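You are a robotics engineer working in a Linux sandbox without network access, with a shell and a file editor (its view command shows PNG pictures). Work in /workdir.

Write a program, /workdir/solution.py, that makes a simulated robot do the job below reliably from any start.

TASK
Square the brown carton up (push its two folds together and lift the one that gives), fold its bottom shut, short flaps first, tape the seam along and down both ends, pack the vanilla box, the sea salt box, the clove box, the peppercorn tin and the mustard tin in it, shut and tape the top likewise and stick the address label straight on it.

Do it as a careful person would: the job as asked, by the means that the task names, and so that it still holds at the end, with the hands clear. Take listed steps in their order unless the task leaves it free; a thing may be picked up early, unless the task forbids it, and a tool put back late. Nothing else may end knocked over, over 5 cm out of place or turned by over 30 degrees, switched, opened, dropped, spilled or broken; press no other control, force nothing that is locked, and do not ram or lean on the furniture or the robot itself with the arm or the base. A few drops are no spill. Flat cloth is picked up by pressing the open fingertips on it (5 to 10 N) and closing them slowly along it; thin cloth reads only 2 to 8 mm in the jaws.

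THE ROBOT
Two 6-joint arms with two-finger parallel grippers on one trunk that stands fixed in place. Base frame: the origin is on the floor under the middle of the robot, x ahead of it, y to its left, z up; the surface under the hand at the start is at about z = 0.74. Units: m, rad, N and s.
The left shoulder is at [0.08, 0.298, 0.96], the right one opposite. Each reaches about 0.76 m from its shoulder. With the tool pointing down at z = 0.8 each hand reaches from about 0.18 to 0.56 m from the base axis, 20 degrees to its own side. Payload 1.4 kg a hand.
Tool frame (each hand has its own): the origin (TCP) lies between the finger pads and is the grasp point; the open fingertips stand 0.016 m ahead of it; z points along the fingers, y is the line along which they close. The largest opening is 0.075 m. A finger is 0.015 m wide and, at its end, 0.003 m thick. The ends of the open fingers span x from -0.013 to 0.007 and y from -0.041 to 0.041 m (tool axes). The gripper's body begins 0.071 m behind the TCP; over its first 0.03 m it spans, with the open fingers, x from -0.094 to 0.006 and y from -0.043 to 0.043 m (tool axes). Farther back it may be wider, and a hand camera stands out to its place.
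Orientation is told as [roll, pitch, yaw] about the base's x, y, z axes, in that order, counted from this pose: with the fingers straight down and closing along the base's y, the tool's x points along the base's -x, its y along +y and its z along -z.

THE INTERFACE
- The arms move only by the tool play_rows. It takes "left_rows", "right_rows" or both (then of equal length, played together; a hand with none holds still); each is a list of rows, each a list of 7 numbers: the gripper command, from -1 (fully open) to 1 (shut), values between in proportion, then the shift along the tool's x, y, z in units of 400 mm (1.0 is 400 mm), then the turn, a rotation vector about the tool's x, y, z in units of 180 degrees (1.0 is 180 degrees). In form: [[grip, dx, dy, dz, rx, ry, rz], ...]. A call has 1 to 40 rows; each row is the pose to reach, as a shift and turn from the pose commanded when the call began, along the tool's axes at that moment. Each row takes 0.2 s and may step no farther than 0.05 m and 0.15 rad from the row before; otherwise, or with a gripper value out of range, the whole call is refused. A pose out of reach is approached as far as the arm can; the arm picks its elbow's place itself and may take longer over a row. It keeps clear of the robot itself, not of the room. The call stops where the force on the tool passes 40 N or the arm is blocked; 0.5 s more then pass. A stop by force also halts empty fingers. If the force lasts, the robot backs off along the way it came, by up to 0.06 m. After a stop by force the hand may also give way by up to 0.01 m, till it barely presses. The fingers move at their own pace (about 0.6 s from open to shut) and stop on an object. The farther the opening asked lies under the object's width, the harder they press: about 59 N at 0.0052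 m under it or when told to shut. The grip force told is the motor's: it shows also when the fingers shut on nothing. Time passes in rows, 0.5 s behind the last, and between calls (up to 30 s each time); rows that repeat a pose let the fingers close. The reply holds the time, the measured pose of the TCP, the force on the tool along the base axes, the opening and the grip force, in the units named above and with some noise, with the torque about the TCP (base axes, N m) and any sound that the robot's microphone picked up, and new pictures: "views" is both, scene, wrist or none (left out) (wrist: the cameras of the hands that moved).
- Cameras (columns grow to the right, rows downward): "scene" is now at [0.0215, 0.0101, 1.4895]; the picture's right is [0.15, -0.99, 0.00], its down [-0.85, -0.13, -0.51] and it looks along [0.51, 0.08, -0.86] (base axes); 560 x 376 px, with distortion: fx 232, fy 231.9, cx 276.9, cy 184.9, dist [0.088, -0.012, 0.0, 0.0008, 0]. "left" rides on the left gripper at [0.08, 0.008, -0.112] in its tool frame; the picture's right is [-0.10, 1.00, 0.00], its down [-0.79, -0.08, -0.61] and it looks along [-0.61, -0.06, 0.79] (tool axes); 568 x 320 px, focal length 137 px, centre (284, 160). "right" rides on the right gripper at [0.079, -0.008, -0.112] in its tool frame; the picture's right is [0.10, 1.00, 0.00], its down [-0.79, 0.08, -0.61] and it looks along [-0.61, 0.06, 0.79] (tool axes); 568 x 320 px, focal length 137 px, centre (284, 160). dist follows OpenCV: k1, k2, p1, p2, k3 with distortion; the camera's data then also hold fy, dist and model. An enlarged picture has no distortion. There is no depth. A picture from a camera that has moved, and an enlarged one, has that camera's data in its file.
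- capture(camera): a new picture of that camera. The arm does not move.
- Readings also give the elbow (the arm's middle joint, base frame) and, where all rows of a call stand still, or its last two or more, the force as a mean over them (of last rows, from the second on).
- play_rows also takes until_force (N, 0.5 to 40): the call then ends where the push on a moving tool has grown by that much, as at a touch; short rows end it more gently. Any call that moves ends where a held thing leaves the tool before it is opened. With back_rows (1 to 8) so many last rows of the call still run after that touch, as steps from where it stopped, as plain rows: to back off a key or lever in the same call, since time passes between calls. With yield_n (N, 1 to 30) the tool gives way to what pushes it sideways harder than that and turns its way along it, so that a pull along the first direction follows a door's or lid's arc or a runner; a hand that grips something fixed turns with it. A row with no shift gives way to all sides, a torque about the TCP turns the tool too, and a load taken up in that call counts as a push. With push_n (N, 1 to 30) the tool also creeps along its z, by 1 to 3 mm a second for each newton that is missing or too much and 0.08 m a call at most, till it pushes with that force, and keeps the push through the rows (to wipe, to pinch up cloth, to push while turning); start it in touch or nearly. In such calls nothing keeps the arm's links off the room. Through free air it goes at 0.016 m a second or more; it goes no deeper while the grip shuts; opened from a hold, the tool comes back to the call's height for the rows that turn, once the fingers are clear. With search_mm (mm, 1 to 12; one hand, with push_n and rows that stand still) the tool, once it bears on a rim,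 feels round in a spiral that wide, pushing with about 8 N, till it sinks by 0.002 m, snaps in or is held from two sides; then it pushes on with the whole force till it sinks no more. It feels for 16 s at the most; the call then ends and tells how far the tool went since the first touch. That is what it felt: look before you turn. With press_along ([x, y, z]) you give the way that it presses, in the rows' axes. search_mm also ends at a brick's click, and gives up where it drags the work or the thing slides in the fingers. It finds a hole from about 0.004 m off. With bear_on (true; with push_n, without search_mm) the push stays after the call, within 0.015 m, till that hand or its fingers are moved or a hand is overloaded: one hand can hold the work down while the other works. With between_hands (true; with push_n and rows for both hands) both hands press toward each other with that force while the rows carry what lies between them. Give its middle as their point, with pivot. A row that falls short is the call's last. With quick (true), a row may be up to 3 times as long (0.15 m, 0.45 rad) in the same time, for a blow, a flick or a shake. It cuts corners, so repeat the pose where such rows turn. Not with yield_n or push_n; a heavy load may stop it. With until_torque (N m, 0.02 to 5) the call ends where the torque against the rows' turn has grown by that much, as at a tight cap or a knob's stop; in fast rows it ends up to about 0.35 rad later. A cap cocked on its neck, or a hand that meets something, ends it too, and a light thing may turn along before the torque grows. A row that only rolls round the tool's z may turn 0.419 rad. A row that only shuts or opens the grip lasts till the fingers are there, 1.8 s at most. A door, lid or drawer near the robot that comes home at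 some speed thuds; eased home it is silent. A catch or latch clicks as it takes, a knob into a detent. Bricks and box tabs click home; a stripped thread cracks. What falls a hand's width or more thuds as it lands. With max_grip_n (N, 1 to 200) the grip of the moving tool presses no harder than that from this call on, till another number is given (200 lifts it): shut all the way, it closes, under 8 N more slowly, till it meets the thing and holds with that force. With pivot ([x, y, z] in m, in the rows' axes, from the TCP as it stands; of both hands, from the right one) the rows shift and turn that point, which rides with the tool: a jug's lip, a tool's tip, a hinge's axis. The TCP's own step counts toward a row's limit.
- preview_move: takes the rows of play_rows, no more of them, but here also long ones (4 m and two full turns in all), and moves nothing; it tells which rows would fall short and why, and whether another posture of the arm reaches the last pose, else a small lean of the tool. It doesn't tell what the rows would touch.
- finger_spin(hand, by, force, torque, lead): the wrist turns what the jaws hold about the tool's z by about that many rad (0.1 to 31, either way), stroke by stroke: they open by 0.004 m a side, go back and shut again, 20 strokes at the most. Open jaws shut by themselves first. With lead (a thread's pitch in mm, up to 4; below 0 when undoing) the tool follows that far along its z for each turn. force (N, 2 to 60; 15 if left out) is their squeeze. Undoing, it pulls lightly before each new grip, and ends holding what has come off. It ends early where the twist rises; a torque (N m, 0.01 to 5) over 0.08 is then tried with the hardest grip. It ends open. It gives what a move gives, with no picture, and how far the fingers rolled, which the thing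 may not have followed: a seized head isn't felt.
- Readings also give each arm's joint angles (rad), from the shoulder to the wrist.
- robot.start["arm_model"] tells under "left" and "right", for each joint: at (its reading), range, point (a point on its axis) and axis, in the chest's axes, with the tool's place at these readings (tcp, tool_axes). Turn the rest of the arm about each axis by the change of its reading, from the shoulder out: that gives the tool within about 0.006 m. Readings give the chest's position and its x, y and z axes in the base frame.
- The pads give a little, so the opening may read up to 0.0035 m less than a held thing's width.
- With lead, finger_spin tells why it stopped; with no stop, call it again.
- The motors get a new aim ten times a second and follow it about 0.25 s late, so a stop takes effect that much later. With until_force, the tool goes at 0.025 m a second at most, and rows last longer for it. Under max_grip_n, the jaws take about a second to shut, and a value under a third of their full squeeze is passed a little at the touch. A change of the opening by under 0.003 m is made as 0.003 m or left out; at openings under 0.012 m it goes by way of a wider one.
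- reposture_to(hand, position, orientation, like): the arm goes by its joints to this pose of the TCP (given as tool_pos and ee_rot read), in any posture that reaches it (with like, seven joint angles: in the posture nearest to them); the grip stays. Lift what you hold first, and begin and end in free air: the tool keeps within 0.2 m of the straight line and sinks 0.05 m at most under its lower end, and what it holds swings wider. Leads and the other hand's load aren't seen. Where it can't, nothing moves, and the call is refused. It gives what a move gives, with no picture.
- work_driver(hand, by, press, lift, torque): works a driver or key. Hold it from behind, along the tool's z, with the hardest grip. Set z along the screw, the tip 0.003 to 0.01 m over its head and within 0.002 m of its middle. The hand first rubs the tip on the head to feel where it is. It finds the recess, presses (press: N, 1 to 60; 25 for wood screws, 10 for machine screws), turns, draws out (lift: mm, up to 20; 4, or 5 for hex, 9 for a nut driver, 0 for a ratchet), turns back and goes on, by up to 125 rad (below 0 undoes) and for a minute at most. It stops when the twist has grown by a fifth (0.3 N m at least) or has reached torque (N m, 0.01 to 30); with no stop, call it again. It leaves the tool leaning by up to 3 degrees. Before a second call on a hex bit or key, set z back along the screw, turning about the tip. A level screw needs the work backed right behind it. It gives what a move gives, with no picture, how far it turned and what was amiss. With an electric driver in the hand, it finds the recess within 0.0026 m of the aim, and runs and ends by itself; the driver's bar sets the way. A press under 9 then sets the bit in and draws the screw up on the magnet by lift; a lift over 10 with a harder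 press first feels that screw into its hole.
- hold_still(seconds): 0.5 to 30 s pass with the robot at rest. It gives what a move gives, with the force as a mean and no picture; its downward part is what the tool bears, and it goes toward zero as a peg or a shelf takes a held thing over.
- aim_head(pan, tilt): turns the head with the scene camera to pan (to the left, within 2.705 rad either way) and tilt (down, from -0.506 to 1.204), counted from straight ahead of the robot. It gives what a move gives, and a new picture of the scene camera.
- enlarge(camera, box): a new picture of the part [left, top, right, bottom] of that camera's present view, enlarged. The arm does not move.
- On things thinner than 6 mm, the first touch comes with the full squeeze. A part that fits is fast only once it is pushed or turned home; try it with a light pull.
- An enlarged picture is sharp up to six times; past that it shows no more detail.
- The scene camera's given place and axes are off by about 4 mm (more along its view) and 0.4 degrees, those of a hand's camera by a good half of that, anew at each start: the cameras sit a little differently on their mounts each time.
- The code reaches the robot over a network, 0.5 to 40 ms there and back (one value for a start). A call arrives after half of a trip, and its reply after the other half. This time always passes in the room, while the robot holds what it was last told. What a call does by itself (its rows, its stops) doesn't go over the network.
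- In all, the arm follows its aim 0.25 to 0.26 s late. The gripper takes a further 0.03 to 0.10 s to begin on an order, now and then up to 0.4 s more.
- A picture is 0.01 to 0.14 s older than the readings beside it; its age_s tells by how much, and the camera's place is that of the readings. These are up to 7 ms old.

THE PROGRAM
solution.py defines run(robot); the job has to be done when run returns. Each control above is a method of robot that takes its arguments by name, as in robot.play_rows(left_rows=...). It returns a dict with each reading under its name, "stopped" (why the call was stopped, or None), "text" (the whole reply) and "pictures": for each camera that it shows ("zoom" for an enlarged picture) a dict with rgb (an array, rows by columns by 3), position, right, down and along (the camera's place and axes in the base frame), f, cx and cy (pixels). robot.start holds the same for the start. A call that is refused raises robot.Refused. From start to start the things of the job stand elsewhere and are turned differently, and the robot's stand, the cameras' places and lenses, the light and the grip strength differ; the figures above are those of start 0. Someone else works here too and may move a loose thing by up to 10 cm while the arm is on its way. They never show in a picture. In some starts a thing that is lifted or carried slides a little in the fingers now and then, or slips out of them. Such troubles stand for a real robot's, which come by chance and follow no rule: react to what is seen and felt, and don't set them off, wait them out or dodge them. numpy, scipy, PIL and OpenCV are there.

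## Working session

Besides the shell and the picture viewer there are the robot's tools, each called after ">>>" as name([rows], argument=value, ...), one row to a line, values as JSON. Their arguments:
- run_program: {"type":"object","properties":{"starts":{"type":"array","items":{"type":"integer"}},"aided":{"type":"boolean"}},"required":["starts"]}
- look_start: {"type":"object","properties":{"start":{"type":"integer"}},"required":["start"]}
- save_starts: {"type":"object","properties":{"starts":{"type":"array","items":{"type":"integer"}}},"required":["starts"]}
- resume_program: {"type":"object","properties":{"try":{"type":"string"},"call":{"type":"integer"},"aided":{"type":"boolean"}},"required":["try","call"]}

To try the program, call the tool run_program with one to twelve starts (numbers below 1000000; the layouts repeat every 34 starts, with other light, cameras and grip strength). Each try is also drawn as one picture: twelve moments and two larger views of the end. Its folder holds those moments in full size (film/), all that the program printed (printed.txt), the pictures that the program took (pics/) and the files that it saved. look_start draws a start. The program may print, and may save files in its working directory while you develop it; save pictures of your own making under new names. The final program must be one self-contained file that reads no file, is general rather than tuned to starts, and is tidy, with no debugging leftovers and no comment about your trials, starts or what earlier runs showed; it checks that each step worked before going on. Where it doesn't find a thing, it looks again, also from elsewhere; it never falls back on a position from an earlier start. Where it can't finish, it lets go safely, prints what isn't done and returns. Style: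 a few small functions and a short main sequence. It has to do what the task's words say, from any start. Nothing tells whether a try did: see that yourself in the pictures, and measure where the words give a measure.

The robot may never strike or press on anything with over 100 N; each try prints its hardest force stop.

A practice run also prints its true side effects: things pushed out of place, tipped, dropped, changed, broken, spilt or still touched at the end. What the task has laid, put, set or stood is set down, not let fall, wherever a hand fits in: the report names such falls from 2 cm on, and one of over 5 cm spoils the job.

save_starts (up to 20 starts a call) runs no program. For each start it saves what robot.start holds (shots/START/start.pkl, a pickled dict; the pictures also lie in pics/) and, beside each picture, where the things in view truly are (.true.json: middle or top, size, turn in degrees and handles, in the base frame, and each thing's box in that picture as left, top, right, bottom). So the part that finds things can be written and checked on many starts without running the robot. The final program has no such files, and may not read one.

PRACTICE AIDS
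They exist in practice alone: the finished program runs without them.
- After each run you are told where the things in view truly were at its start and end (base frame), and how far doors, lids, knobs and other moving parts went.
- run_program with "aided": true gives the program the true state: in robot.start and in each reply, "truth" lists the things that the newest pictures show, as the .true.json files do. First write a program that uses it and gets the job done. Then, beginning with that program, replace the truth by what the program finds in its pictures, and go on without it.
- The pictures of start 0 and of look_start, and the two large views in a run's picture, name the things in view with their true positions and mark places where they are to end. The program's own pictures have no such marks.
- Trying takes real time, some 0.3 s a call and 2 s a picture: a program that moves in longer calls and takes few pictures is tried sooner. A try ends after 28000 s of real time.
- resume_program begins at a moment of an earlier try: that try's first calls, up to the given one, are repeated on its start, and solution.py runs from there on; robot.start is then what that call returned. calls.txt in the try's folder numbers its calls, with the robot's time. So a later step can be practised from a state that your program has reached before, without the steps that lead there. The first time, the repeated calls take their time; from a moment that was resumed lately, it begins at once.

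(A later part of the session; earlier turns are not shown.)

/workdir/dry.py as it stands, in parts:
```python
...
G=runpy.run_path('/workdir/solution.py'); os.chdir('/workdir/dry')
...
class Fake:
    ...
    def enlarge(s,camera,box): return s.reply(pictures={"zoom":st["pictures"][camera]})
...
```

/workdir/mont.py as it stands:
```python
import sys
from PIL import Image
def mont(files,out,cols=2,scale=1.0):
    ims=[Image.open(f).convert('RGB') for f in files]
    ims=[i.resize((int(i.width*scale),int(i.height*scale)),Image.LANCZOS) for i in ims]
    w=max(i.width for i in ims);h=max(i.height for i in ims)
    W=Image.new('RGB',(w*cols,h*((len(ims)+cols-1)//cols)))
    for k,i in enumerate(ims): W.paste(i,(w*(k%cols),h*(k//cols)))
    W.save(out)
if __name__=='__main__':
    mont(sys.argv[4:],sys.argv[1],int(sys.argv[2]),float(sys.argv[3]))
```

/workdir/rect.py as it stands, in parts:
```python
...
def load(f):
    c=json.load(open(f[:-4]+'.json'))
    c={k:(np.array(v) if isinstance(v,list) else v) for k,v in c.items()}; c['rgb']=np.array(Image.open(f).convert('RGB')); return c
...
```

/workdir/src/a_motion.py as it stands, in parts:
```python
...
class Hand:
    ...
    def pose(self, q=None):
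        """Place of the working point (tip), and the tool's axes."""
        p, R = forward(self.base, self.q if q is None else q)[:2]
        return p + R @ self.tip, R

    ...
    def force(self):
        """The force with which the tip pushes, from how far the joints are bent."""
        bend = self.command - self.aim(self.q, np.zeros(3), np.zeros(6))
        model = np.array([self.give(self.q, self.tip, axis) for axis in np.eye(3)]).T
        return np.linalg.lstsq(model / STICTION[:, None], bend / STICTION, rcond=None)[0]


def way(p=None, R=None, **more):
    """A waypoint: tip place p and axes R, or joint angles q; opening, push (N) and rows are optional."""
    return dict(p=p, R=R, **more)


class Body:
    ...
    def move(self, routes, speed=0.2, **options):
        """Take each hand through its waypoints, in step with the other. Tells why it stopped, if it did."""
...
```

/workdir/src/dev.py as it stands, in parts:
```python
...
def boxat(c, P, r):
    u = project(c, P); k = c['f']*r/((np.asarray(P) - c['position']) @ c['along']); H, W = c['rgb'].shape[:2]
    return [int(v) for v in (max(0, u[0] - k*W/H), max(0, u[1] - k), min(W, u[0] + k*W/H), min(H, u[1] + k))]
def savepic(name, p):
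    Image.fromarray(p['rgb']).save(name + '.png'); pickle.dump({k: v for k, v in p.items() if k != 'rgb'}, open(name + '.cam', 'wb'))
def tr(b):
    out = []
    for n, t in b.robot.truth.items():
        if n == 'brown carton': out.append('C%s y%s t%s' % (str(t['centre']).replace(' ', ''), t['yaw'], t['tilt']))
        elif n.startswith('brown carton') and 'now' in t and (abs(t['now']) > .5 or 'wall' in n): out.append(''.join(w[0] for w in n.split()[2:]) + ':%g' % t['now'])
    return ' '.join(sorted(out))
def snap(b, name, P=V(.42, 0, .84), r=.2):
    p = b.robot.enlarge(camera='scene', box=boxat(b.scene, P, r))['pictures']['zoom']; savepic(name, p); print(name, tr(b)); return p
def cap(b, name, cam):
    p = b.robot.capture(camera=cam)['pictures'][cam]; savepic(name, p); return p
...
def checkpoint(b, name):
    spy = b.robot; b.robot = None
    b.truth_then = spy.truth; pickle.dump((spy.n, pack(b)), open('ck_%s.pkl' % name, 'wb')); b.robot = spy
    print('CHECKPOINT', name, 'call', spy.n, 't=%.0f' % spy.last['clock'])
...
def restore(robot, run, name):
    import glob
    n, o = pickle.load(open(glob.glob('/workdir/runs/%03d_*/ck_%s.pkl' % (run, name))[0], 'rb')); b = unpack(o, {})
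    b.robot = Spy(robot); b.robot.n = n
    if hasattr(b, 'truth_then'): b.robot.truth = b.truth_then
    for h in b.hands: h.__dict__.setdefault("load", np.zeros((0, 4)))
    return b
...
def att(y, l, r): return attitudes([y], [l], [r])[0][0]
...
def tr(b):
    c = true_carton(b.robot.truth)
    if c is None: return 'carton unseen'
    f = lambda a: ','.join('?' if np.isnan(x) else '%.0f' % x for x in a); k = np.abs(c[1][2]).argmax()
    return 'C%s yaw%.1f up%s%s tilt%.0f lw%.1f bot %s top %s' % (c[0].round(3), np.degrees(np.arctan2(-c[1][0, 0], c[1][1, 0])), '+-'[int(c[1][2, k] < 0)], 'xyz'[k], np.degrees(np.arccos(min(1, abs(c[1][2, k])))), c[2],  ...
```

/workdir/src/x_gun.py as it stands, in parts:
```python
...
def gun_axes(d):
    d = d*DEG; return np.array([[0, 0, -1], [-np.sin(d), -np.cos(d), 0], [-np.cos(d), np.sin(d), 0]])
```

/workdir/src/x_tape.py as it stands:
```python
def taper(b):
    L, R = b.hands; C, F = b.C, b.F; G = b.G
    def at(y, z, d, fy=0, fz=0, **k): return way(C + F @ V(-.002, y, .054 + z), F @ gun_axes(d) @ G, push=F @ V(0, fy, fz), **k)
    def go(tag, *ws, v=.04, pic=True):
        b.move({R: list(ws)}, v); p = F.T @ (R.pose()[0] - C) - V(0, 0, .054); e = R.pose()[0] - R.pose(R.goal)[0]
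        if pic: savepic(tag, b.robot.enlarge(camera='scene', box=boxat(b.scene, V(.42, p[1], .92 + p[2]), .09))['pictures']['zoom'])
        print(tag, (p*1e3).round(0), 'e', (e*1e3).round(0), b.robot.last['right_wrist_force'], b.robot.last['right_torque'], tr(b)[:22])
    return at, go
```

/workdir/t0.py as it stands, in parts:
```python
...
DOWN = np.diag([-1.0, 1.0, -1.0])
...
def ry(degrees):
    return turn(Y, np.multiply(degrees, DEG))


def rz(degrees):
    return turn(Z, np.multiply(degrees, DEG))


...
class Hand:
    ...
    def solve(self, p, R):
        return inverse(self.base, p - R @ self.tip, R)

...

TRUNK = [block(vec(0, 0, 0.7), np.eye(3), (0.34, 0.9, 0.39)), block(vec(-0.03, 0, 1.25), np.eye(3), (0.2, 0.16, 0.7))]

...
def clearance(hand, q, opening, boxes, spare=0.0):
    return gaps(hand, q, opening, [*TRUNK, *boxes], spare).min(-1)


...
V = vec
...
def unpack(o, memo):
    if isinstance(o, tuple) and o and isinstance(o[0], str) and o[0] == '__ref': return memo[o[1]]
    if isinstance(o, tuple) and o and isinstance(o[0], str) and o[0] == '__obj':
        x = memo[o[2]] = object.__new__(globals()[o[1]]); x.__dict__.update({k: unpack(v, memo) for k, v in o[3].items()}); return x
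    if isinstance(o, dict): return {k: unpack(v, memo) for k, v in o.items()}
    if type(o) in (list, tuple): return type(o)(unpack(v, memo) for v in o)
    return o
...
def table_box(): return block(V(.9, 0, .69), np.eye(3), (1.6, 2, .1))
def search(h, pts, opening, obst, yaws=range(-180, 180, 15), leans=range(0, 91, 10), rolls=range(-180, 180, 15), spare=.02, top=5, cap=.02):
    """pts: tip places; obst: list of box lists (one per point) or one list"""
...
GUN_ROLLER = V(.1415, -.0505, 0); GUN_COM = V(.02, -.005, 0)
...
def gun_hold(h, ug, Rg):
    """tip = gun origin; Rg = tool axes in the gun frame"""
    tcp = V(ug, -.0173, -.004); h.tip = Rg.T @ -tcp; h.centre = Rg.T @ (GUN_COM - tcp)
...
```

View /workdir/pics/a.png

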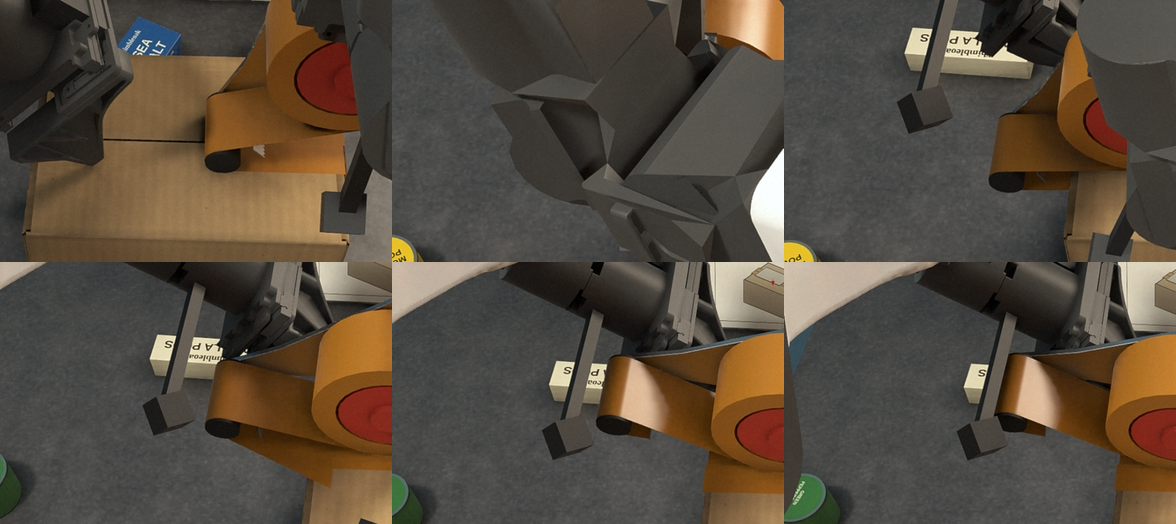

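```bash
cd /workdir; cat rep.py; ./mk.sh a_motion.py b_space.py dev.py x_flap.py x_gun.py x_tape.py; cp solution.py t0.py; cat > t.py <<'E'
from t0 import *
import re
n,o=pickle.load(open('runs/036_start30/ck_over.pkl','rb')); b=unpack(o,{})
R=b.right
for l in open('runs/036_start30/replies.txt'):
    m=re.search(r'right_tool_pos: (\[.*?\])',l); 
    if not m or 'play_rows' not in l: continue
    r=eval(re.search(r'right_ee_rot: (\[.*?\])',l).group(1)); p=np.array(eval(m.group(1)))
    Rm=Rotation.from_euler('xyz',r).as_matrix()@DOWN
    Gm=b.F.T@Rm@b.G.T; tip=b.F.T@(p+Rm@R.tip-b.C)-V(0,0,.054)
    d=np.degrees(np.arctan2(-Gm[1,0],-Gm[2,0]))
    bl=tip+Gm@V(-.011,.026,0); roll=tip+Gm@(V(.035,.009,0)-GUN_ROLLER)
    print(l[:4],'d%.0f'%d,(tip*1e3).round(),'blade',(bl*1e3).round(),'roll',(roll*1e3).round(), 'snap' in l)
E
python t.py; python - <<'E'
import json
d=json.load(open('/workdir/shots/30/pics/000_scene.true.json'))
for t in (d if isinstance(d,list) else d.get('things',d)):
    if isinstance(t,dict) and ('gun' in t['name'] or 'label' in t['name'] or 'goal' in t['name'] or 'card' in t['name']): print(t)
E
```

```text
import re,sys,glob
f=glob.glob('runs/%03d_*/replies.txt'%int(sys.argv[1]))[0]; side=sys.argv[2]
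for l in open(f):
    parts=l.strip().split(' | ')
    if len(parts)<3: continue
    other=[p for p in parts[1:] if not re.match(r'(left|right)[_ ](tool_pos|ee_rot|wrist_force|torque|width|finger_force|joint|elbow)|chest|head',p)]
    print(parts[0][:40],[p.split(': ')[1] for p in parts if p.startswith(side) and any(k in p for k in sys.argv[3:])],other or '')
#88  d-35 [  -2. -112.  -48.] blade [  -2. -139.  -54.] roll [  -2. -222.    5.] False
#89  d-30 [  -9. -110.  -17.] blade [  -9. -138.  -21.] roll [  -7. -215.   45.] False
#90  d-20 [ -5. -89.  12.] blade [  -5. -117.   14.] roll [  -4. -180.   93.] False
#92  d-9 [ -1. -16.  12.] blade [ -2. -44.  18.] roll [ -3. -92. 107.] False
#94  d-9 [ -1. -16.  12.] blade [ -2. -43.  18.] roll [ -3. -92. 107.] False
#95  d-9 [ -1. -16.  12.] blade [ -2. -43.  18.] roll [ -3. -92. 107.] False
#96  d-9 [ -1. -16.  12.] blade [ -2. -43.  18.] roll [ -3. -92. 107.] False
#97  d-9 [ -1. -15.  11.] blade [ -2. -43.  18.] roll [ -3. -91. 107.] False
#98  d-9 [-3. 87. 12.] blade [-3. 60. 19.] roll [ -4.  12. 108.] False
#100 d-5 [ -7. 160. -13.] blade [ -7. 133.  -4.] roll [-7. 92. 88.] False
#102 d-15 [ -4. 159. -10.] blade [ -4. 131.  -6.] roll [-4. 74. 77.] False
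#104 d-26 [ -1. 163.  -6.] blade [ -1. 135.  -7.] roll [-3. 63. 64.] False
#106 d-38 [  5. 170.  15.] blade [  5. 142.   8.] roll [ 2. 57. 62.] False
#108 d-51 [ 11. 174.  43.] blade [ 12. 149.  30.] roll [ 7. 53. 64.] False
#110 d-64 [ 13. 173.  70.] blade [ 15. 152.  52.] roll [10. 52. 63.] True
#112 d-66 [ 14. 188.  73.] blade [ 16. 167.  54.] roll [11. 66. 63.] False
{'name': 'address label', 'centre': [0.6, -0.375, 0.815], 'size': [0.076, 0.114, 0.0], 'yaw': -90.0, 'tilt': 0, 'foot_top_z': [0.814, 0.816], 'box': [368, 154, 393, 177]}
{'name': 'label feeder', 'centre': [0.626, -0.375, 0.777], 'size': [0.12, 0.118, 0.075], 'yaw': -90.0, 'tilt': 0, 'foot_top_z': [0.74, 0.815], 'box': [367, 150, 397, 181]}
```

```bash
cd /workdir; cat > src/x_tape.py <<'E'
def taper(b):
    L, R = b.hands; C, F = b.C, b.F; G = b.G
    def at(y, z, d, fy=0, fz=0, **k): return way(C + F @ V(-.002, y, .054 + z), F @ gun_axes(d) @ G, push=F @ V(0, fy, fz), **k)
    def go(tag, *ws, v=.04, pic=False):
        b.move({R: list(ws)}, v); p = F.T @ (R.pose()[0] - C) - V(0, 0, .054); Gm = F.T @ R.pose()[1] @ G.T; r = b.robot.last
        print(tag, (p*1e3).round(0), 'd%.0f' % np.degrees(np.arctan2(-Gm[1, 0], -Gm[2, 0])), 'F', R.force().round(0))
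        if pic: savepic(tag, b.robot.enlarge(camera='scene', box=boxat(b.scene, V(.42, p[1], .92 + p[2]), .1))['pictures']['zoom'])
        return 'snap' in r['text']
    return at, go
E
cat > src/e9.py <<'E'
def run(robot):
    b = restore(robot, 36, 'over'); at, go = taper(b); L, R = b.hands; C, F = b.C, b.F
    for k, (y, z, d) in enumerate([(.158, .02, -5), (.145, .045, -5), (.13, .058, -5), (.13, .058, -20), (.14, .058, -35), (.145, .058, -45), (.15, .06, -52), (.155, .065, -58), (.16, .07, -64), (.16, .07, -70)]):
        if go('c%d' % k, at(y, z, d), v=.03, pic=k in (2,)): break
    go('d', at(.0, .1, -20), v=.08); snap(b, 'd0', V(.42, .1, .9), .1)
    b.move({L: [way(push=(0, 0, 0)), way(C + F @ V(.05, .12, .1)), way(C + F @ V(0, .22, .06), F @ att(-90, 70, 0))]}, .1); cap(b, 'd1', 'left'); snap(b, 'd2', V(.42, .1, .9), .1)
    checkpoint(b, 'cut')
E
./mk.sh a_motion.py b_space.py dev.py x_flap.py x_gun.py x_tape.py e9.py; python dry.py 30 | tail -2
```

```text
CHECKPOINT cut call 117 t=19
DRY OK t=19
```

>>> resume_program(try="036_start30", call=101, aided=true)

```text
start 30: the program ran to its end; ended at 324 s after 16 calls; force stops 0; side effects: pc gun is still touched; picture: runs/037_start30/film.png
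truly, at the start (base frame, m): brown carton middle [0.441, -0.007, 0.742], turned -90.0 degrees; vanilla box middle [0.63, 0.241, 0.753], turned 88.0 degrees; brown carton inside top [0.396, -0.007, 0.818], turned -90.0 degrees; sea salt box middle [0.624, 0.038, 0.76], turned -25.0 degrees; clove box middle [0.67, -0.112, 0.758], turned -67.0 degrees; peppercorn tin middle [0.475, 0.169, 0.76], turned 166.0 degrees; mustard tin middle [0.38, 0.342, 0.76], turned 124.0 degrees; address label middle [0.6, -0.375, 0.815], turned -90.0 degrees; brown carton back bottom flap middle [0.352, -0.157, 0.751], turned to 0.0 degrees (shut 90.0, open 0.0); brown carton back wall middle [0.441, -0.157, 0.751], turned to 178.0 degrees (shut 90.0, open 0.0); brown carton back top flap middle [0.529, -0.157, 0.751], turned to 0.0 degrees (shut 90.0, open 0.0); brown carton front bottom flap middle [0.352, -0.007, 0.742], turned to 0.0 degrees (shut 90.0, open 0.0); brown carton left bottom flap middle [0.356, 0.023, 0.748], turned to 0.0 degrees (shut 90.0, open 0.0); brown carton left wall middle [0.441, 0.023, 0.748], turned to 2.0 degrees (shut 90.0, open 0.0); brown carton left top flap middle [0.526, 0.023, 0.748], turned to 0.0 degrees (shut 90.0, open 0.0); label feeder middle [0.626, -0.375, 0.777], turned -90.0 degrees
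truly, at the end (base frame, m): brown carton middle [0.349, -0.006, 0.866], turned -88.0 degrees; vanilla box middle [0.63, 0.241, 0.753], turned 88.0 degrees; brown carton inside top [0.425, -0.004, 0.911], turned -88.0 degrees; sea salt box middle [0.624, 0.038, 0.76], turned -25.0 degrees; clove box middle [0.67, -0.112, 0.758], turned -67.0 degrees; peppercorn tin middle [0.466, 0.419, 0.76], turned 167.0 degrees; mustard tin middle [0.38, 0.342, 0.76], turned 124.0 degrees; red tape gun middle [0.426, -0.101, 1.13], turned 93.0 degrees; brown carton left wall middle [0.423, 0.102, 0.866], turned to 89.4 degrees (shut 90.0, open 0.0); brown carton left bottom flap middle [0.423, 0.064, 0.913], turned to 90.0 degrees (shut 90.0, open 0.0); brown carton left top flap middle [0.423, 0.102, 0.782], turned to -0.0 degrees (shut 90.0, open 0.0); brown carton front bottom flap middle [0.387, -0.005, 0.917], turned to 90.3 degrees (shut 90.0, open 0.0); brown carton back bottom flap middle [0.464, -0.004, 0.917], turned to 90.3 degrees (shut 90.0, open 0.0); brown carton back wall middle [0.502, -0.003, 0.866], turned to 90.6 degrees (shut 90.0, open 0.0); brown carton right bottom flap middle [0.428, -0.073, 0.913], turned to 90.0 degrees (shut 90.0, open 0.0); brown carton front top flap middle [0.349, -0.006, 0.778], turned to 0.8 degrees (shut 90.0, open 0.0)
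truly, parts that move: brown carton back bottom flap turns from 90 (shut) to 0 (open) degrees: 0 at the start, 0 to 90.3 on the way, 90.3 at the end; brown carton back wall turns from 90 (shut) to 0 (open) degrees: 178 at the start, 90.6 to 178 on the way, 90.6 at the end; brown carton back top flap turns from 90 (shut) to 0 (open) degrees: 0 at the start, 0 to 0 on the way, 0 at the end; brown carton front bottom flap turns from 90 (shut) to 0 (open) degrees: 0 at the start, 0 to 90.3 on the way, 90.3 at the end; brown carton left bottom flap turns from 90 (shut) to 0 (open) degrees: 0 at the start, 0 to 90.1 on the way, 90 at the end; brown carton left wall turns from 90 (shut) to 0 (open) degrees: 2 at the start, 2 to 89.4 on the way, 89.4 at the end; brown carton left top flap turns from 90 (shut) to 0 (open) degrees: 0 at the start, 0 to 0 on the way, -0 at the end; brown carton right bottom flap turns from 90 (shut) to 0 (open) degrees: 90.1 at the start, 90 to 90.1 on the way, 90 at the end
c0 [ -6. 156.  11.] d-4 F [-2. -1.  2.]
c1 [ -3. 143.  39.] d-5 F [-3. -1.  2.]
c2 [ -2. 132.  55.] d-5 F [-2. -0.  1.]
c3 [ -2. 130.  57.] d-20 F [-1. -0.  1.]
c4 [ -2. 139.  57.] d-35 F [-0.  0. -0.]
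c5 [ -2. 145.  57.] d-45 F [-2. -2.  2.]
c6 [ -1. 151.  64.] d-52 F [-3. -4.  2.]
c7 [ -2. 157.  70.] d-59 F [-3. -4.  2.]
c8 [ -2. 160.  72.] d-64 F [-1. -0.  0.]
SOUND 112 ['heard: snap']
c9 [  0. 161.  89.] d-72 F [-1. -2. -0.]
d [-3.  2. 97.] d-20 F [-2. -1.  1.]
d0 C[ 0.426 -0.004  0.866] yaw1.6 up-z tilt0 lw89.4 bot 90,90,90,90 top ?,-0,?,?
d2 C[ 0.426 -0.004  0.866] yaw1.6 up-z tilt0 lw89.4 bot 90,90,90,90 top ?,-0,?,?
CHECKPOINT cut call 117 t=324
```

```bash
cd /workdir; python mont.py pics/a.png 2 1 runs/037_start30/{c2,d0,d1,d2}.png
```

```text
(no output)
```

View /workdir/pics/a.png

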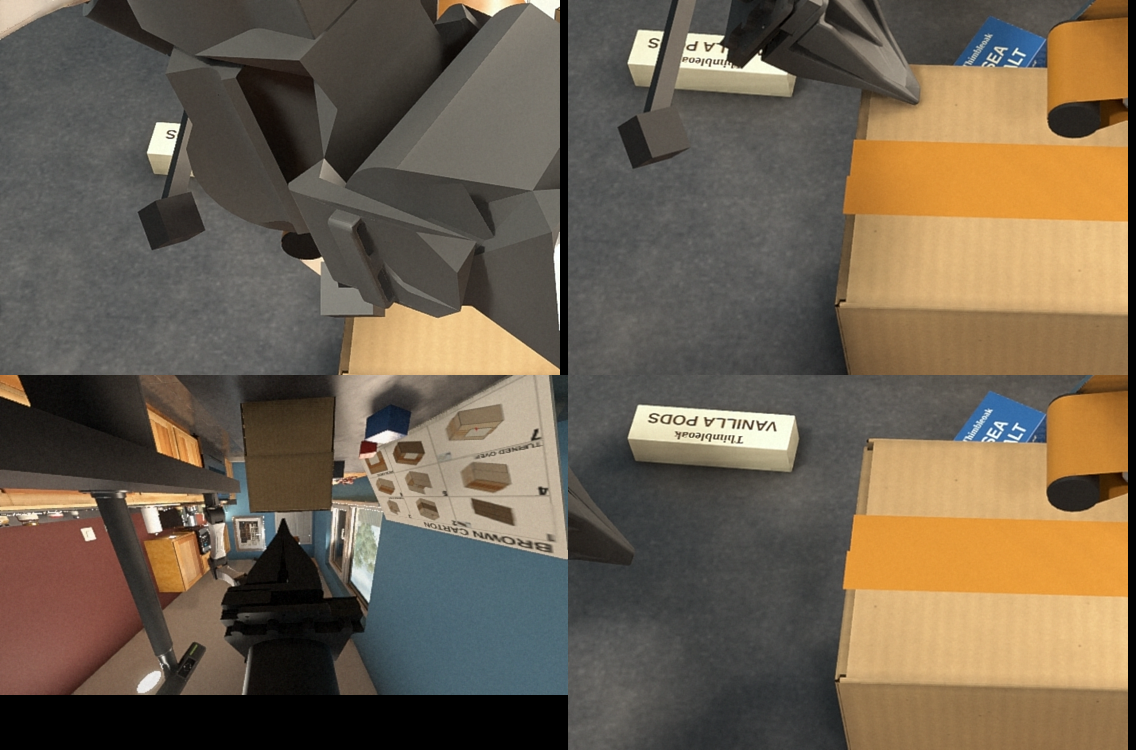

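```bash
cd /workdir
ls runs/033_start30/*.png; python mont.py pics/a.png 2 1 runs/033_start30/{a0,a1}.png runs/036_start30/{b2,b3}.png
```

```text
runs/033_start30/a0.png
runs/033_start30/a1.png
runs/033_start30/a2.png
runs/033_start30/a3.png
runs/033_start30/film.png
runs/033_start30/w1.png
runs/033_start30/w2.png
```

View /workdir/pics/a.png

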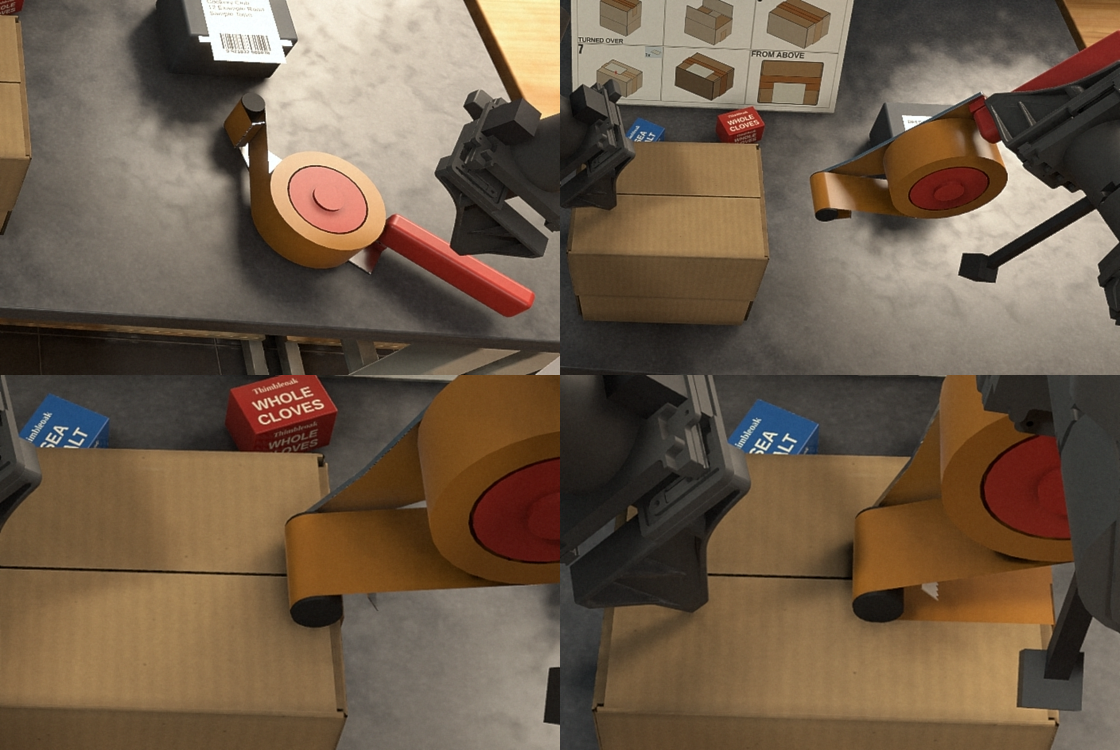

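```bash
cd /workdir; ls pics | head -50; ls runs/00*/*.png | head -40
```

```text
a.png
all0.png
all1.png
all2.png
b.png
m.png
runs/004_start5/card.png
runs/004_start5/card1.png
runs/004_start5/card2.png
runs/004_start5/card3.png
runs/004_start5/card4.png
runs/004_start5/carton.png
runs/004_start5/feeder.png
runs/004_start5/film.png
runs/004_start5/gun.png
runs/005_start5/a0.png
runs/005_start5/a1.png
runs/005_start5/a2.png
runs/005_start5/a3.png
runs/005_start5/a4.png
runs/005_start5/a5.png
runs/005_start5/a6.png
runs/005_start5/a7.png
runs/005_start5/a8.png
runs/005_start5/a9.png
runs/005_start5/b0.png
runs/005_start5/b1.png
runs/005_start5/b2.png
runs/005_start5/b3.png
runs/005_start5/b4.png
runs/005_start5/b5.png
runs/005_start5/film.png
runs/006_start5/a0.png
runs/006_start5/a1.png
runs/006_start5/a2.png
runs/006_start5/b0.png
runs/006_start5/b1.png
runs/006_start5/b2.png
runs/006_start5/b3.png
runs/006_start5/b4.png
runs/006_start5/b5.png
runs/006_start5/b6.png
runs/006_start5/film.png
runs/007_start0/a0.png
runs/007_start0/a1.png
runs/007_start0/a2.png
```

```bash
cd /workdir; python mont.py pics/a.png 2 1 runs/004_start5/{card1,card2,card3,card4}.png
```

```text
(no output)
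```

View /workdir/pics/a.png

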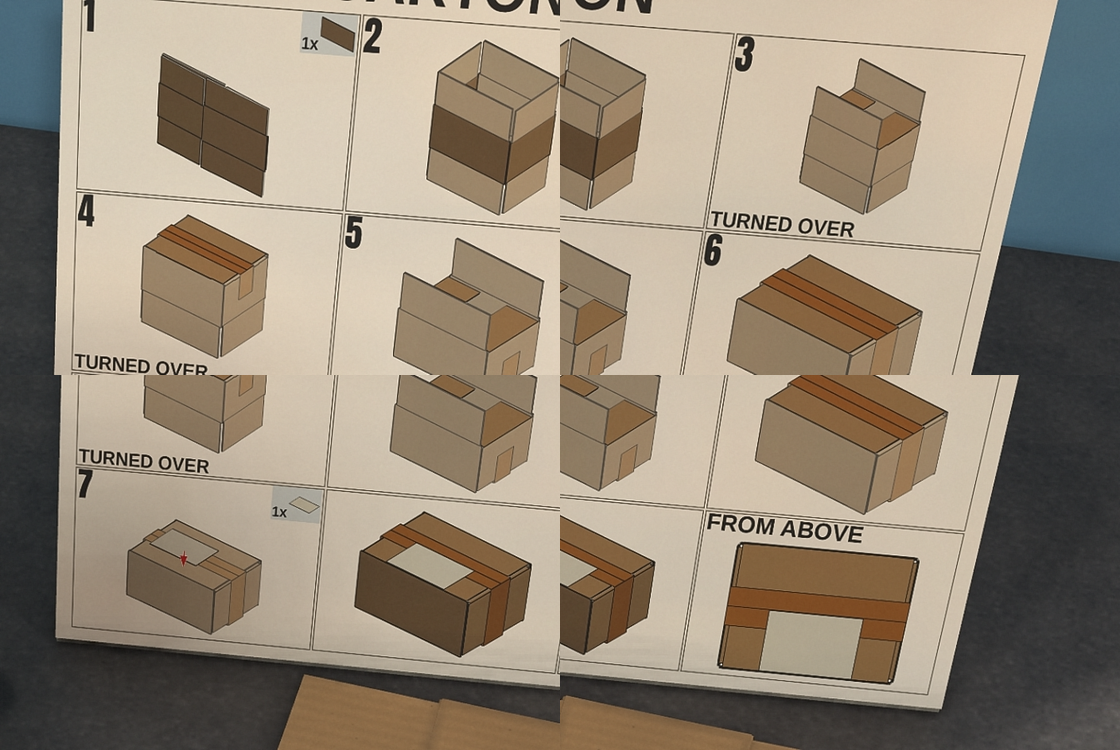

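```bash
cd /workdir
cat > t.py <<'E'
from t0 import *
n,o=pickle.load(open('runs/036_start30/ck_over.pkl','rb')); b=unpack(o,{})
R=b.right
ds=np.arange(-60,91,5)
def rng(h,C,F,G,y,z):
    Rs=np.array([F@gun_axes(d)@G for d in ds]); q,m=h.solve(C+F@V(0,y,z),Rs)
    c=clearance(h,q,.022,[table_box()]); ok=(m>.03)&(c>.005)
    return '%4d..%3d'%(ds[ok].min(),ds[ok].max()) if ok.any() else '    --   '
for top in (.92,.848):
  for beta in (-5,8,20):
    G=ry(-beta)@DOWN@rz(180); gun_hold(R,-.052,G); R.tip=R.tip+G.T@GUN_ROLLER
    print('top',top,'beta',beta)
    for x,y,yaw in ((.425,0,0),(.425,0,15),(.425,0,30),(.425,-.05,0),(.425,-.05,15),(.425,-.1,0),(.46,-.05,10),(.46,0,25),(.5,-.05,20),(.4,-.05,0)):
        C=V(x,y,top); F=rz(yaw)
        print('  ',x,y,yaw,'|'.join(rng(R,C,F,G,*p) for p in ((-.12,-.05),(-.11,.012),(0,.012),(.11,.012),(.12,-.05))))
E
python t.py
```

```text
top 0.92 beta -5
   0.425 0 0  -45.. 90| -60.. 90| -60.. 90| -60.. 45| -50.. 45
   0.425 0 15  -55.. 80| -60.. 90| -60.. 90| -60.. 50| -55.. 60
   0.425 0 30  -60.. 80| -60.. 90| -60.. 90| -60.. 40| -55.. 35
   0.425 -0.05 0  -45.. 90| -60.. 90| -60.. 90| -60.. 75| -50.. 70
   0.425 -0.05 15  -55.. 80| -60.. 90| -60.. 90| -60.. 60| -50.. 55
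   0.425 -0.1 0  -45.. 90| -60.. 90| -60.. 90| -60.. 90| -45.. 90
   0.46 -0.05 10  -55.. 90| -60.. 90| -60.. 90| -60.. 90| -55.. 85
   0.46 0 25  -60.. 90| -60.. 90| -60.. 90| -60.. 60| -60.. 55
   0.5 -0.05 20  -60.. 90| -60.. 90| -60.. 90| -60.. 90| -60.. 80
   0.4 -0.05 0  -45.. 80| -60.. 90| -60.. 90| -60.. 85| -45.. 75
top 0.92 beta 8
   0.425 0 0  -60.. 90| -60.. 90| -60.. 90| -60.. 25| -60.. 30
   0.425 0 15  -60.. 85| -60.. 90| -60.. 90| -60.. 60| -60.. 60
   0.425 0 30  -60.. 80| -60.. 90| -60.. 70| -60.. 35| -60.. 30
   0.425 -0.05 0  -60.. 90| -60.. 90| -60.. 90| -60.. 40| -60.. 50
   0.425 -0.05 15  -60.. 85| -60.. 90| -60.. 90| -60.. 55| -60.. 50
   0.425 -0.1 0  -60.. 90| -60.. 90| -60.. 90| -60.. 85| -60.. 75
   0.46 -0.05 10  -60.. 90| -60.. 90| -60.. 90| -60.. 75| -60.. 70
   0.46 0 25  -60.. 90| -60.. 90| -60.. 90| -60.. 50| -60.. 50
   0.5 -0.05 20  -60.. 90| -60.. 90| -60.. 90| -60.. 90| -60.. 85
   0.4 -0.05 0  -60.. 85| -60.. 90| -60.. 90| -60.. 45| -60.. 50
top 0.92 beta 20
   0.425 0 0  -60.. 90| -60.. 90| -60.. 35| -60..  5| -60.. 15
   0.425 0 15  -60.. 90| -60.. 90| -60.. 90| -60.. 25| -60.. 35
   0.425 0 30  -60.. 80| -60.. 90| -60.. 65| -60.. 35| -60.. 35
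   0.425 -0.05 0  -60.. 90| -60.. 90| -60.. 55| -60.. 15| -60.. 25
   0.425 -0.05 15  -60.. 85| -60.. 90| -60.. 90| -60.. 45| -60.. 55
   0.425 -0.1 0  -60.. 90| -60.. 90| -60.. 90| -60.. 30| -60.. 35
   0.46 -0.05 10  -60.. 90| -60.. 90| -60.. 90| -60.. 30| -60.. 40
   0.46 0 25  -60.. 90| -60.. 90| -60.. 90| -60.. 55| -60.. 55
   0.5 -0.05 20  -60.. 90| -60.. 90| -60.. 90| -60.. 90| -60.. 75
   0.4 -0.05 0  -60.. 90| -60.. 90| -60.. 55| -60.. 20| -60.. 25
top 0.848 beta -5
   0.425 0 0  -15.. 85| -45.. 90| -45.. 90| -50.. 50| -30.. 50
   0.425 0 15  -25.. 60| -50.. 80| -45.. 75| -50.. 75| -30.. 55
   0.425 0 30  -55.. 55| -60.. 75| -55.. 75| -50.. 35| -30.. 35
   0.425 -0.05 0  -15.. 75| -45.. 90| -45.. 90| -45.. 75| -25.. 65
   0.425 -0.05 15  -25.. 50| -50.. 75| -45.. 75| -45.. 75| -25.. 55
   0.425 -0.1 0  -15.. 45| -45.. 90| -45.. 90| -45.. 90| -20.. 75
   0.46 -0.05 10  -25.. 70| -50.. 90| -50.. 90| -50.. 85| -30.. 65
   0.46 0 25  -55.. 70| -60.. 90| -60.. 75| -55.. 55| -35.. 55
   0.5 -0.05 20  -60.. 70| -60.. 90| -60.. 90| -60.. 80| -35.. 65
   0.4 -0.05 0  -10.. 55| -40.. 75| -40.. 80| -45.. 80| -20.. 60
top 0.848 beta 8
   0.425 0 0  -40.. 90| -55.. 90| -55.. 90| -60.. 35| -50.. 35
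   0.425 0 15  -55.. 70| -60.. 80| -60.. 80| -60.. 70| -50.. 65
   0.425 0 30  -60.. 65| -60.. 80| -60.. 70| -60.. 35| -55.. 35
   0.425 -0.05 0  -45.. 90| -60.. 90| -55.. 90| -60.. 55| -45.. 50
   0.425 -0.05 15  -60.. 70| -60.. 80| -60.. 80| -60.. 75| -45.. 65
   0.425 -0.1 0  -45.. 85| -60.. 90| -55.. 90| -55.. 85| -45.. 75
   0.46 -0.05 10  -60.. 90| -60.. 90| -60.. 90| -60.. 75| -50.. 70
   0.46 0 25  -60.. 85| -60.. 90| -60.. 80| -60.. 50| -55.. 55
   0.5 -0.05 20  -60.. 90| -60.. 90| -60.. 90| -60.. 80| -60.. 70
   0.4 -0.05 0  -40.. 70| -55.. 85| -55.. 85| -55.. 55| -45.. 55
top 0.848 beta 20
   0.425 0 0  -55.. 90| -60.. 90| -60.. 45| -60.. 15| -60.. 20
   0.425 0 15  -60.. 80| -60.. 85| -60.. 80| -60.. 40| -60.. 40
   0.425 0 30  -60.. 70| -60.. 80| -60.. 65| -60.. 35| -60.. 30
   0.425 -0.05 0  -60.. 90| -60.. 90| -60.. 80| -60.. 30| -55.. 30
   0.425 -0.05 15  -60.. 80| -60.. 85| -60.. 80| -60.. 65| -60.. 65
   0.425 -0.1 0  -60.. 90| -60.. 90| -60.. 90| -60.. 40| -55.. 45
   0.46 -0.05 10  -60.. 90| -60.. 90| -60.. 90| -60.. 45| -60.. 45
   0.46 0 25  -60.. 85| -60.. 90| -60.. 80| -60.. 60| -60.. 60
   0.5 -0.05 20  -60.. 90| -60.. 90| -60.. 90| -60.. 85| -60.. 75
   0.4 -0.05 0  -60.. 85| -60.. 90| -60.. 65| -60.. 30| -55.. 30
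```

```bash
cd /workdir; cat > src/e9.py <<'E'
def run(robot):
    b = restore(robot, 36, 'over'); at, go = taper(b); L, R = b.hands; C, F = b.C, b.F
    go('a', at(.15, -.03, 0)); go('b', at(.135, -.03, 0)); go('c', at(.122, -.03, 0, -3), v=.02); go('d', at(.122, -.03, 0, -8), v=.02); print(tr(b)); cap(b, 'd0', 'right'); cap(b, 'd1', 'left')
    go('e', at(.122, -.045, 0, -8), v=.02); print(tr(b))
    for k, (y, z, d) in enumerate([(.15, -.04, 0), (.17, -.035, 0), (.19, -.03, 0), (.21, -.03, 0), (.225, -.03, 0)]):
        if go('c%d' % k, at(y, z, d), v=.04): break
    go('f', at(.17, .05, -10), at(.0, .1, -20), v=.08)
    b.move({L: [way(push=(0, 0, 0)), way(C + F @ V(.05, .12, .1)), way(C + F @ V(0, .2, .06), F @ att(-90, 70, 0))]}, .1); cap(b, 'd2', 'left'); snap(b, 'd3', V(.42, .1, .9), .1)
    checkpoint(b, 'cut')
E
./mk.sh a_motion.py b_space.py dev.py x_flap.py x_gun.py x_tape.py e9.py; python dry.py 30 | tail -2
```

```text
CHECKPOINT cut call 117 t=20
DRY OK t=20
```

>>> resume_program(try="036_start30", call=101, aided=true)

```text
start 30: the program ran to its end; ended at 325 s after 16 calls; force stops 0; side effects: pc gun is still touched; picture: runs/038_start30/film.png
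truly, at the start (base frame, m): brown carton middle [0.441, -0.007, 0.742], turned -90.0 degrees; vanilla box middle [0.63, 0.241, 0.753], turned 88.0 degrees; brown carton inside top [0.396, -0.007, 0.818], turned -90.0 degrees; sea salt box middle [0.624, 0.038, 0.76], turned -25.0 degrees; clove box middle [0.67, -0.112, 0.758], turned -67.0 degrees; peppercorn tin middle [0.475, 0.169, 0.76], turned 166.0 degrees; mustard tin middle [0.38, 0.342, 0.76], turned 124.0 degrees; address label middle [0.6, -0.375, 0.815], turned -90.0 degrees; brown carton back bottom flap middle [0.352, -0.157, 0.751], turned to 0.0 degrees (shut 90.0, open 0.0); brown carton back wall middle [0.441, -0.157, 0.751], turned to 178.0 degrees (shut 90.0, open 0.0); brown carton back top flap middle [0.529, -0.157, 0.751], turned to 0.0 degrees (shut 90.0, open 0.0); brown carton front bottom flap middle [0.352, -0.007, 0.742], turned to 0.0 degrees (shut 90.0, open 0.0); brown carton left bottom flap middle [0.356, 0.023, 0.748], turned to 0.0 degrees (shut 90.0, open 0.0); brown carton left wall middle [0.441, 0.023, 0.748], turned to 2.0 degrees (shut 90.0, open 0.0); brown carton left top flap middle [0.526, 0.023, 0.748], turned to 0.0 degrees (shut 90.0, open 0.0); label feeder middle [0.626, -0.375, 0.777], turned -90.0 degrees
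truly, at the end (base frame, m): brown carton middle [0.385, -0.172, 0.866], turned -77.0 degrees; vanilla box middle [0.63, 0.241, 0.753], turned 88.0 degrees; sea salt box middle [0.624, 0.038, 0.76], turned -25.0 degrees; clove box middle [0.67, -0.112, 0.758], turned -67.0 degrees; peppercorn tin middle [0.466, 0.419, 0.76], turned 167.0 degrees; mustard tin middle [0.38, 0.342, 0.76], turned 124.0 degrees; red tape gun middle [0.421, -0.105, 1.14], turned 85.0 degrees; brown carton left wall middle [0.436, -0.051, 0.866], turned to 89.4 degrees (shut 90.0, open 0.0); brown carton left bottom flap middle [0.444, -0.088, 0.913], turned to 90.0 degrees (shut 90.0, open 0.0); brown carton front bottom flap middle [0.422, -0.163, 0.917], turned to 90.3 degrees (shut 90.0, open 0.0); brown carton back bottom flap middle [0.498, -0.147, 0.917], turned to 90.3 degrees (shut 90.0, open 0.0); brown carton left top flap middle [0.436, -0.051, 0.782], turned to -0.0 degrees (shut 90.0, open 0.0); brown carton back wall middle [0.535, -0.138, 0.866], turned to 90.6 degrees (shut 90.0, open 0.0); brown carton back top flap middle [0.535, -0.138, 0.778], turned to 1.0 degrees (shut 90.0, open 0.0); brown carton front top flap middle [0.386, -0.171, 0.778], turned to 0.8 degrees (shut 90.0, open 0.0)
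truly, parts that move: brown carton back bottom flap turns from 90 (shut) to 0 (open) degrees: 0 at the start, 0 to 90.3 on the way, 90.3 at the end; brown carton back wall turns from 90 (shut) to 0 (open) degrees: 178 at the start, 90.6 to 178 on the way, 90.6 at the end; brown carton back top flap turns from 90 (shut) to 0 (open) degrees: 0 at the start, 0 to 1 on the way, 1 at the end; brown carton front bottom flap turns from 90 (shut) to 0 (open) degrees: 0 at the start, 0 to 90.3 on the way, 90.3 at the end; brown carton left bottom flap turns from 90 (shut) to 0 (open) degrees: 0 at the start, 0 to 90.1 on the way, 90 at the end; brown carton left wall turns from 90 (shut) to 0 (open) degrees: 2 at the start, 2 to 89.4 on the way, 89.4 at the end; brown carton left top flap turns from 90 (shut) to 0 (open) degrees: 0 at the start, 0 to 0 on the way, -0 at the end; brown carton front top flap turns from 90 (shut) to 0 (open) degrees: 0.8 at the start, 0.8 to 0.8 on the way, 0.8 at the end
a [ -8. 150. -28.] d-0 F [-0. -0.  1.]
b [ -4. 143. -26.] d-1 F [-0. -0.  0.]
SOUND 104 ['heard: snap']
c [ -5. 139. -26.] d-2 F [-2. -4.  1.]
d [ -4.  92. -31.] d5 F [ 4. -5. -5.]
C[ 0.446 -0.048  0.866] yaw12.6 up-z tilt0 lw89.4 bot 90,90,90,? top 1,-0,?,?
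e [-14.  -3. -64.] d20 F [ 0. -0. -1.]
C[ 0.46  -0.154  0.866] yaw13.0 up-z tilt0 lw89.4 bot 90,90,90,? top 1,-0,?,?
c0 [ -5. 148. -41.] d0 F [-1. -0.  1.]
c1 [ -7. 171. -35.] d0 F [-0. -0.  0.]
REACH 111 ['right hand out of reach, approached as far as the arm can: row 2 (row 2: the arm would meet the other arm; short by 0.004 m and 0.0 rad)']
c2 [ -6. 179. -30.] d-0 F [ 0.  1. -5.]
REACH 112 ['right hand out of reach, approached as far as the arm can: row 1 (row 1: the arm would meet the other arm; short by 0.026 m and 0.07 rad)']
c3 [ -6. 179. -28.] d-0 F [ 0.  1. -5.]
REACH 113 ['right hand out of reach, approached as far as the arm can: row 1 (row 1: the arm would meet the other arm; short by 0.026 m and 0.087 rad)']
c4 [ -6. 180. -28.] d-0 F [ 0.  1. -5.]
f [  2.   4. 115.] d-23 F [-9. -5.  5.]
d3 C[ 0.46  -0.154  0.866] yaw13.2 up-z tilt0 lw89.4 bot ?,90,90,? top 1,-0,1,?
CHECKPOINT cut call 117 t=324
```

```bash
cd /workdir; python mont.py pics/a.png 2 1 runs/038_start30/{d0,d1,d2,d3}.png
```

```text
(no output)
```

View /workdir/pics/a.png

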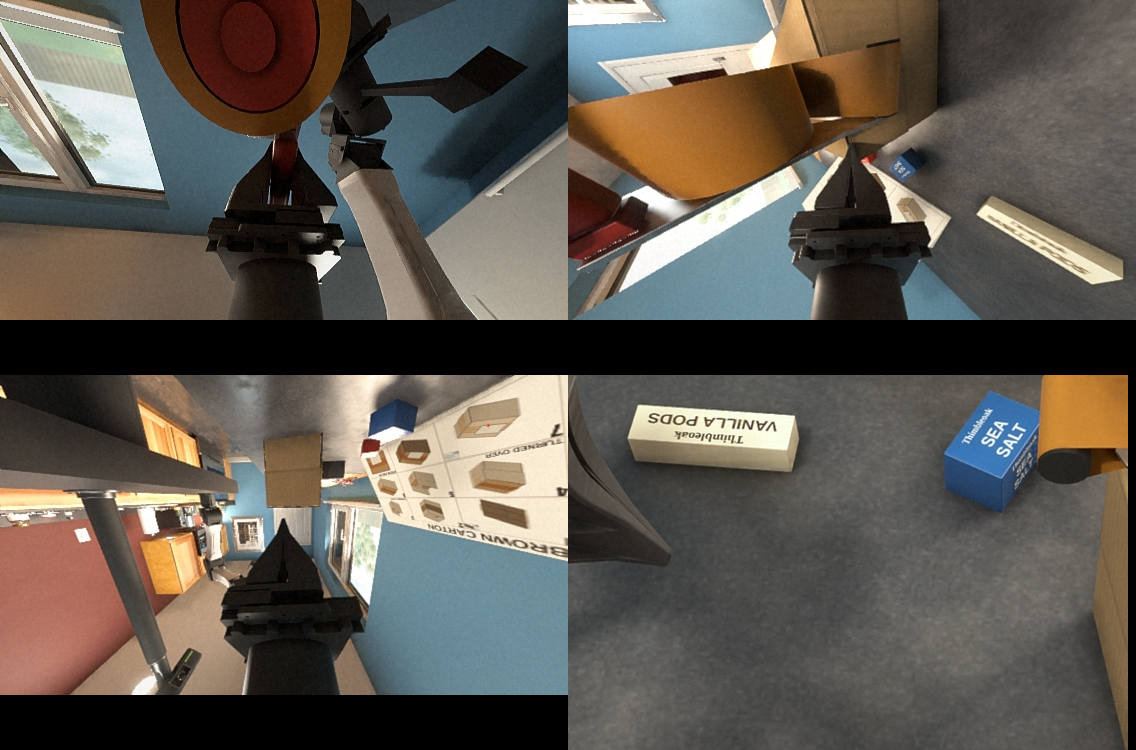

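```bash
cd /workdir
sed -i 's/block(vec(-0.03, 0, 1.25), np.eye(3), (0.2, 0.16, 0.7))/block(vec(-0.005, 0, 1.25), np.eye(3), (0.08, 0.08, 0.7))/' src/b_space.py; ./mk.sh a_motion.py b_space.py dev.py x_flap.py x_gun.py x_tape.py; cp solution.py t0.py; cat > t.py <<'E'
from t0 import *
n,o=pickle.load(open('runs/036_start30/ck_over.pkl','rb')); b=unpack(o,{})
R=b.right
ds=np.arange(-40,91,5)
GS=np.array([(u,-.0173,0,.018) for u in np.arange(-.145,-.03,.025)]+[(.035+.03*np.cos(a),.009+.03*np.sin(a),0,.033) for a in np.arange(0,6.2,1.05)])
def rng(h,C,F,G,y,z):
    Rs=np.array([F@gun_axes(d)@G for d in ds]); q,m=h.solve(C+F@V(0,y,z),Rs)
    c=clearance(h,q,.022,[table_box()]); ok=(m>.06)&(c>.01)
    return (ds[ok].min(),ds[ok].max()) if ok.any() else (99,-99)
for beta in (-5,8,20,30):
    G=ry(-beta)@DOWN@rz(180); gun_hold(R,-.052,G); R.load=np.column_stack([GS[:,:3]@G+R.tip,GS[:,3]]); R.tip=R.tip+G.T@GUN_ROLLER
    print('beta',beta)
    for yaw in (45,60,75,90,105):
      for y in (.05,0,-.05):
        s=''
        for x in (.38,.41,.44,.47,.5):
            r=np.array([[rng(R,V(x,y,top),rz(yaw),G,*p) for p in ((-.12,-.05),(-.11,.012),(.11,.012),(.12,-.05))] for top in (.92,.848)])
            lo=r[:,:2,0].max(); hi=r[:,2:,1].min()
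            s+=' %3d..%3d%s'%(lo,hi,'*' if lo<=5 and hi>=55 else ' ')
        if '*' in s: print('  ',yaw,'%5.2f'%y,s)
E
python t.py
```

```text
beta -5
   45  0.05  -40.. 35  -40.. 45  -40.. 55* -40.. 55* -40.. 55*
   45  0.00  -40.. 35  -40.. 50  -40.. 55* -40.. 55* -40.. 55*
   45 -0.05  -40.. 40  -40.. 50  -40.. 55* -40.. 55* -40.. 55*
   60  0.05  -40.. 35  -40.. 45  -40.. 50  -40.. 55* -30.. 55*
beta 8
   45  0.05  -40.. 30  -40.. 40  -40.. 55* -40.. 60* -40.. 60*
   45  0.00  -40.. 35  -40.. 45  -40.. 55* -40.. 60* -40.. 60*
   45 -0.05  -40.. 35  -40.. 45  -40.. 55* -40.. 60* -40.. 60*
   60  0.05  -40.. 30  -40.. 40  -40.. 50  -25.. 55* -10.. 60*
   60  0.00  -40.. 35  -40.. 40  -40.. 50  -25.. 55* -15.. 60*
   60 -0.05  -40.. 35  -40.. 45  -40.. 55* -25.. 55* -15.. 60*
   75  0.05  -30.. 40  -15.. 45   -5.. 55*   0.. 55*  10.. 55 
   75  0.00  -35.. 40  -20.. 50  -10.. 55*   0.. 55*   5.. 55*
   75 -0.05  -35.. 40  -20.. 40  -10.. 45    0.. 55*   5.. 55*
beta 20
   45  0.05  -40.. 30  -40.. 40  -40.. 50  -40.. 60* -20.. 65*
   45  0.00  -40.. 30  -40.. 40  -40.. 50  -40.. 60* -20.. 65*
   45 -0.05  -40.. 35  -40.. 45  -40.. 55* -35.. 60* -20.. 65*
   60  0.05  -40.. 30  -25.. 35  -10.. 45    0.. 55*   5.. 60*
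   60  0.00  -40.. 30  -25.. 40  -15.. 45   -5.. 55*   5.. 60*
   60 -0.05  -35.. 35  -20.. 40  -15.. 50   -5.. 55*   5.. 60*
   75 -0.05  -10.. 40    0.. 50    5.. 55*  10.. 55   15.. 55 
beta 30
   45  0.05  -40.. 30  -40.. 40  -25.. 50   -5.. 60*   5.. 65*
   45  0.00  -40.. 35  -40.. 40  -25.. 50  -10.. 60*   0.. 65*
   45 -0.05  -40.. 35  -35.. 40  -20.. 50  -10.. 60*   0.. 65*
   60 -0.05  -15.. 30   -5.. 40    0.. 45    5.. 55*  15.. 60 
```

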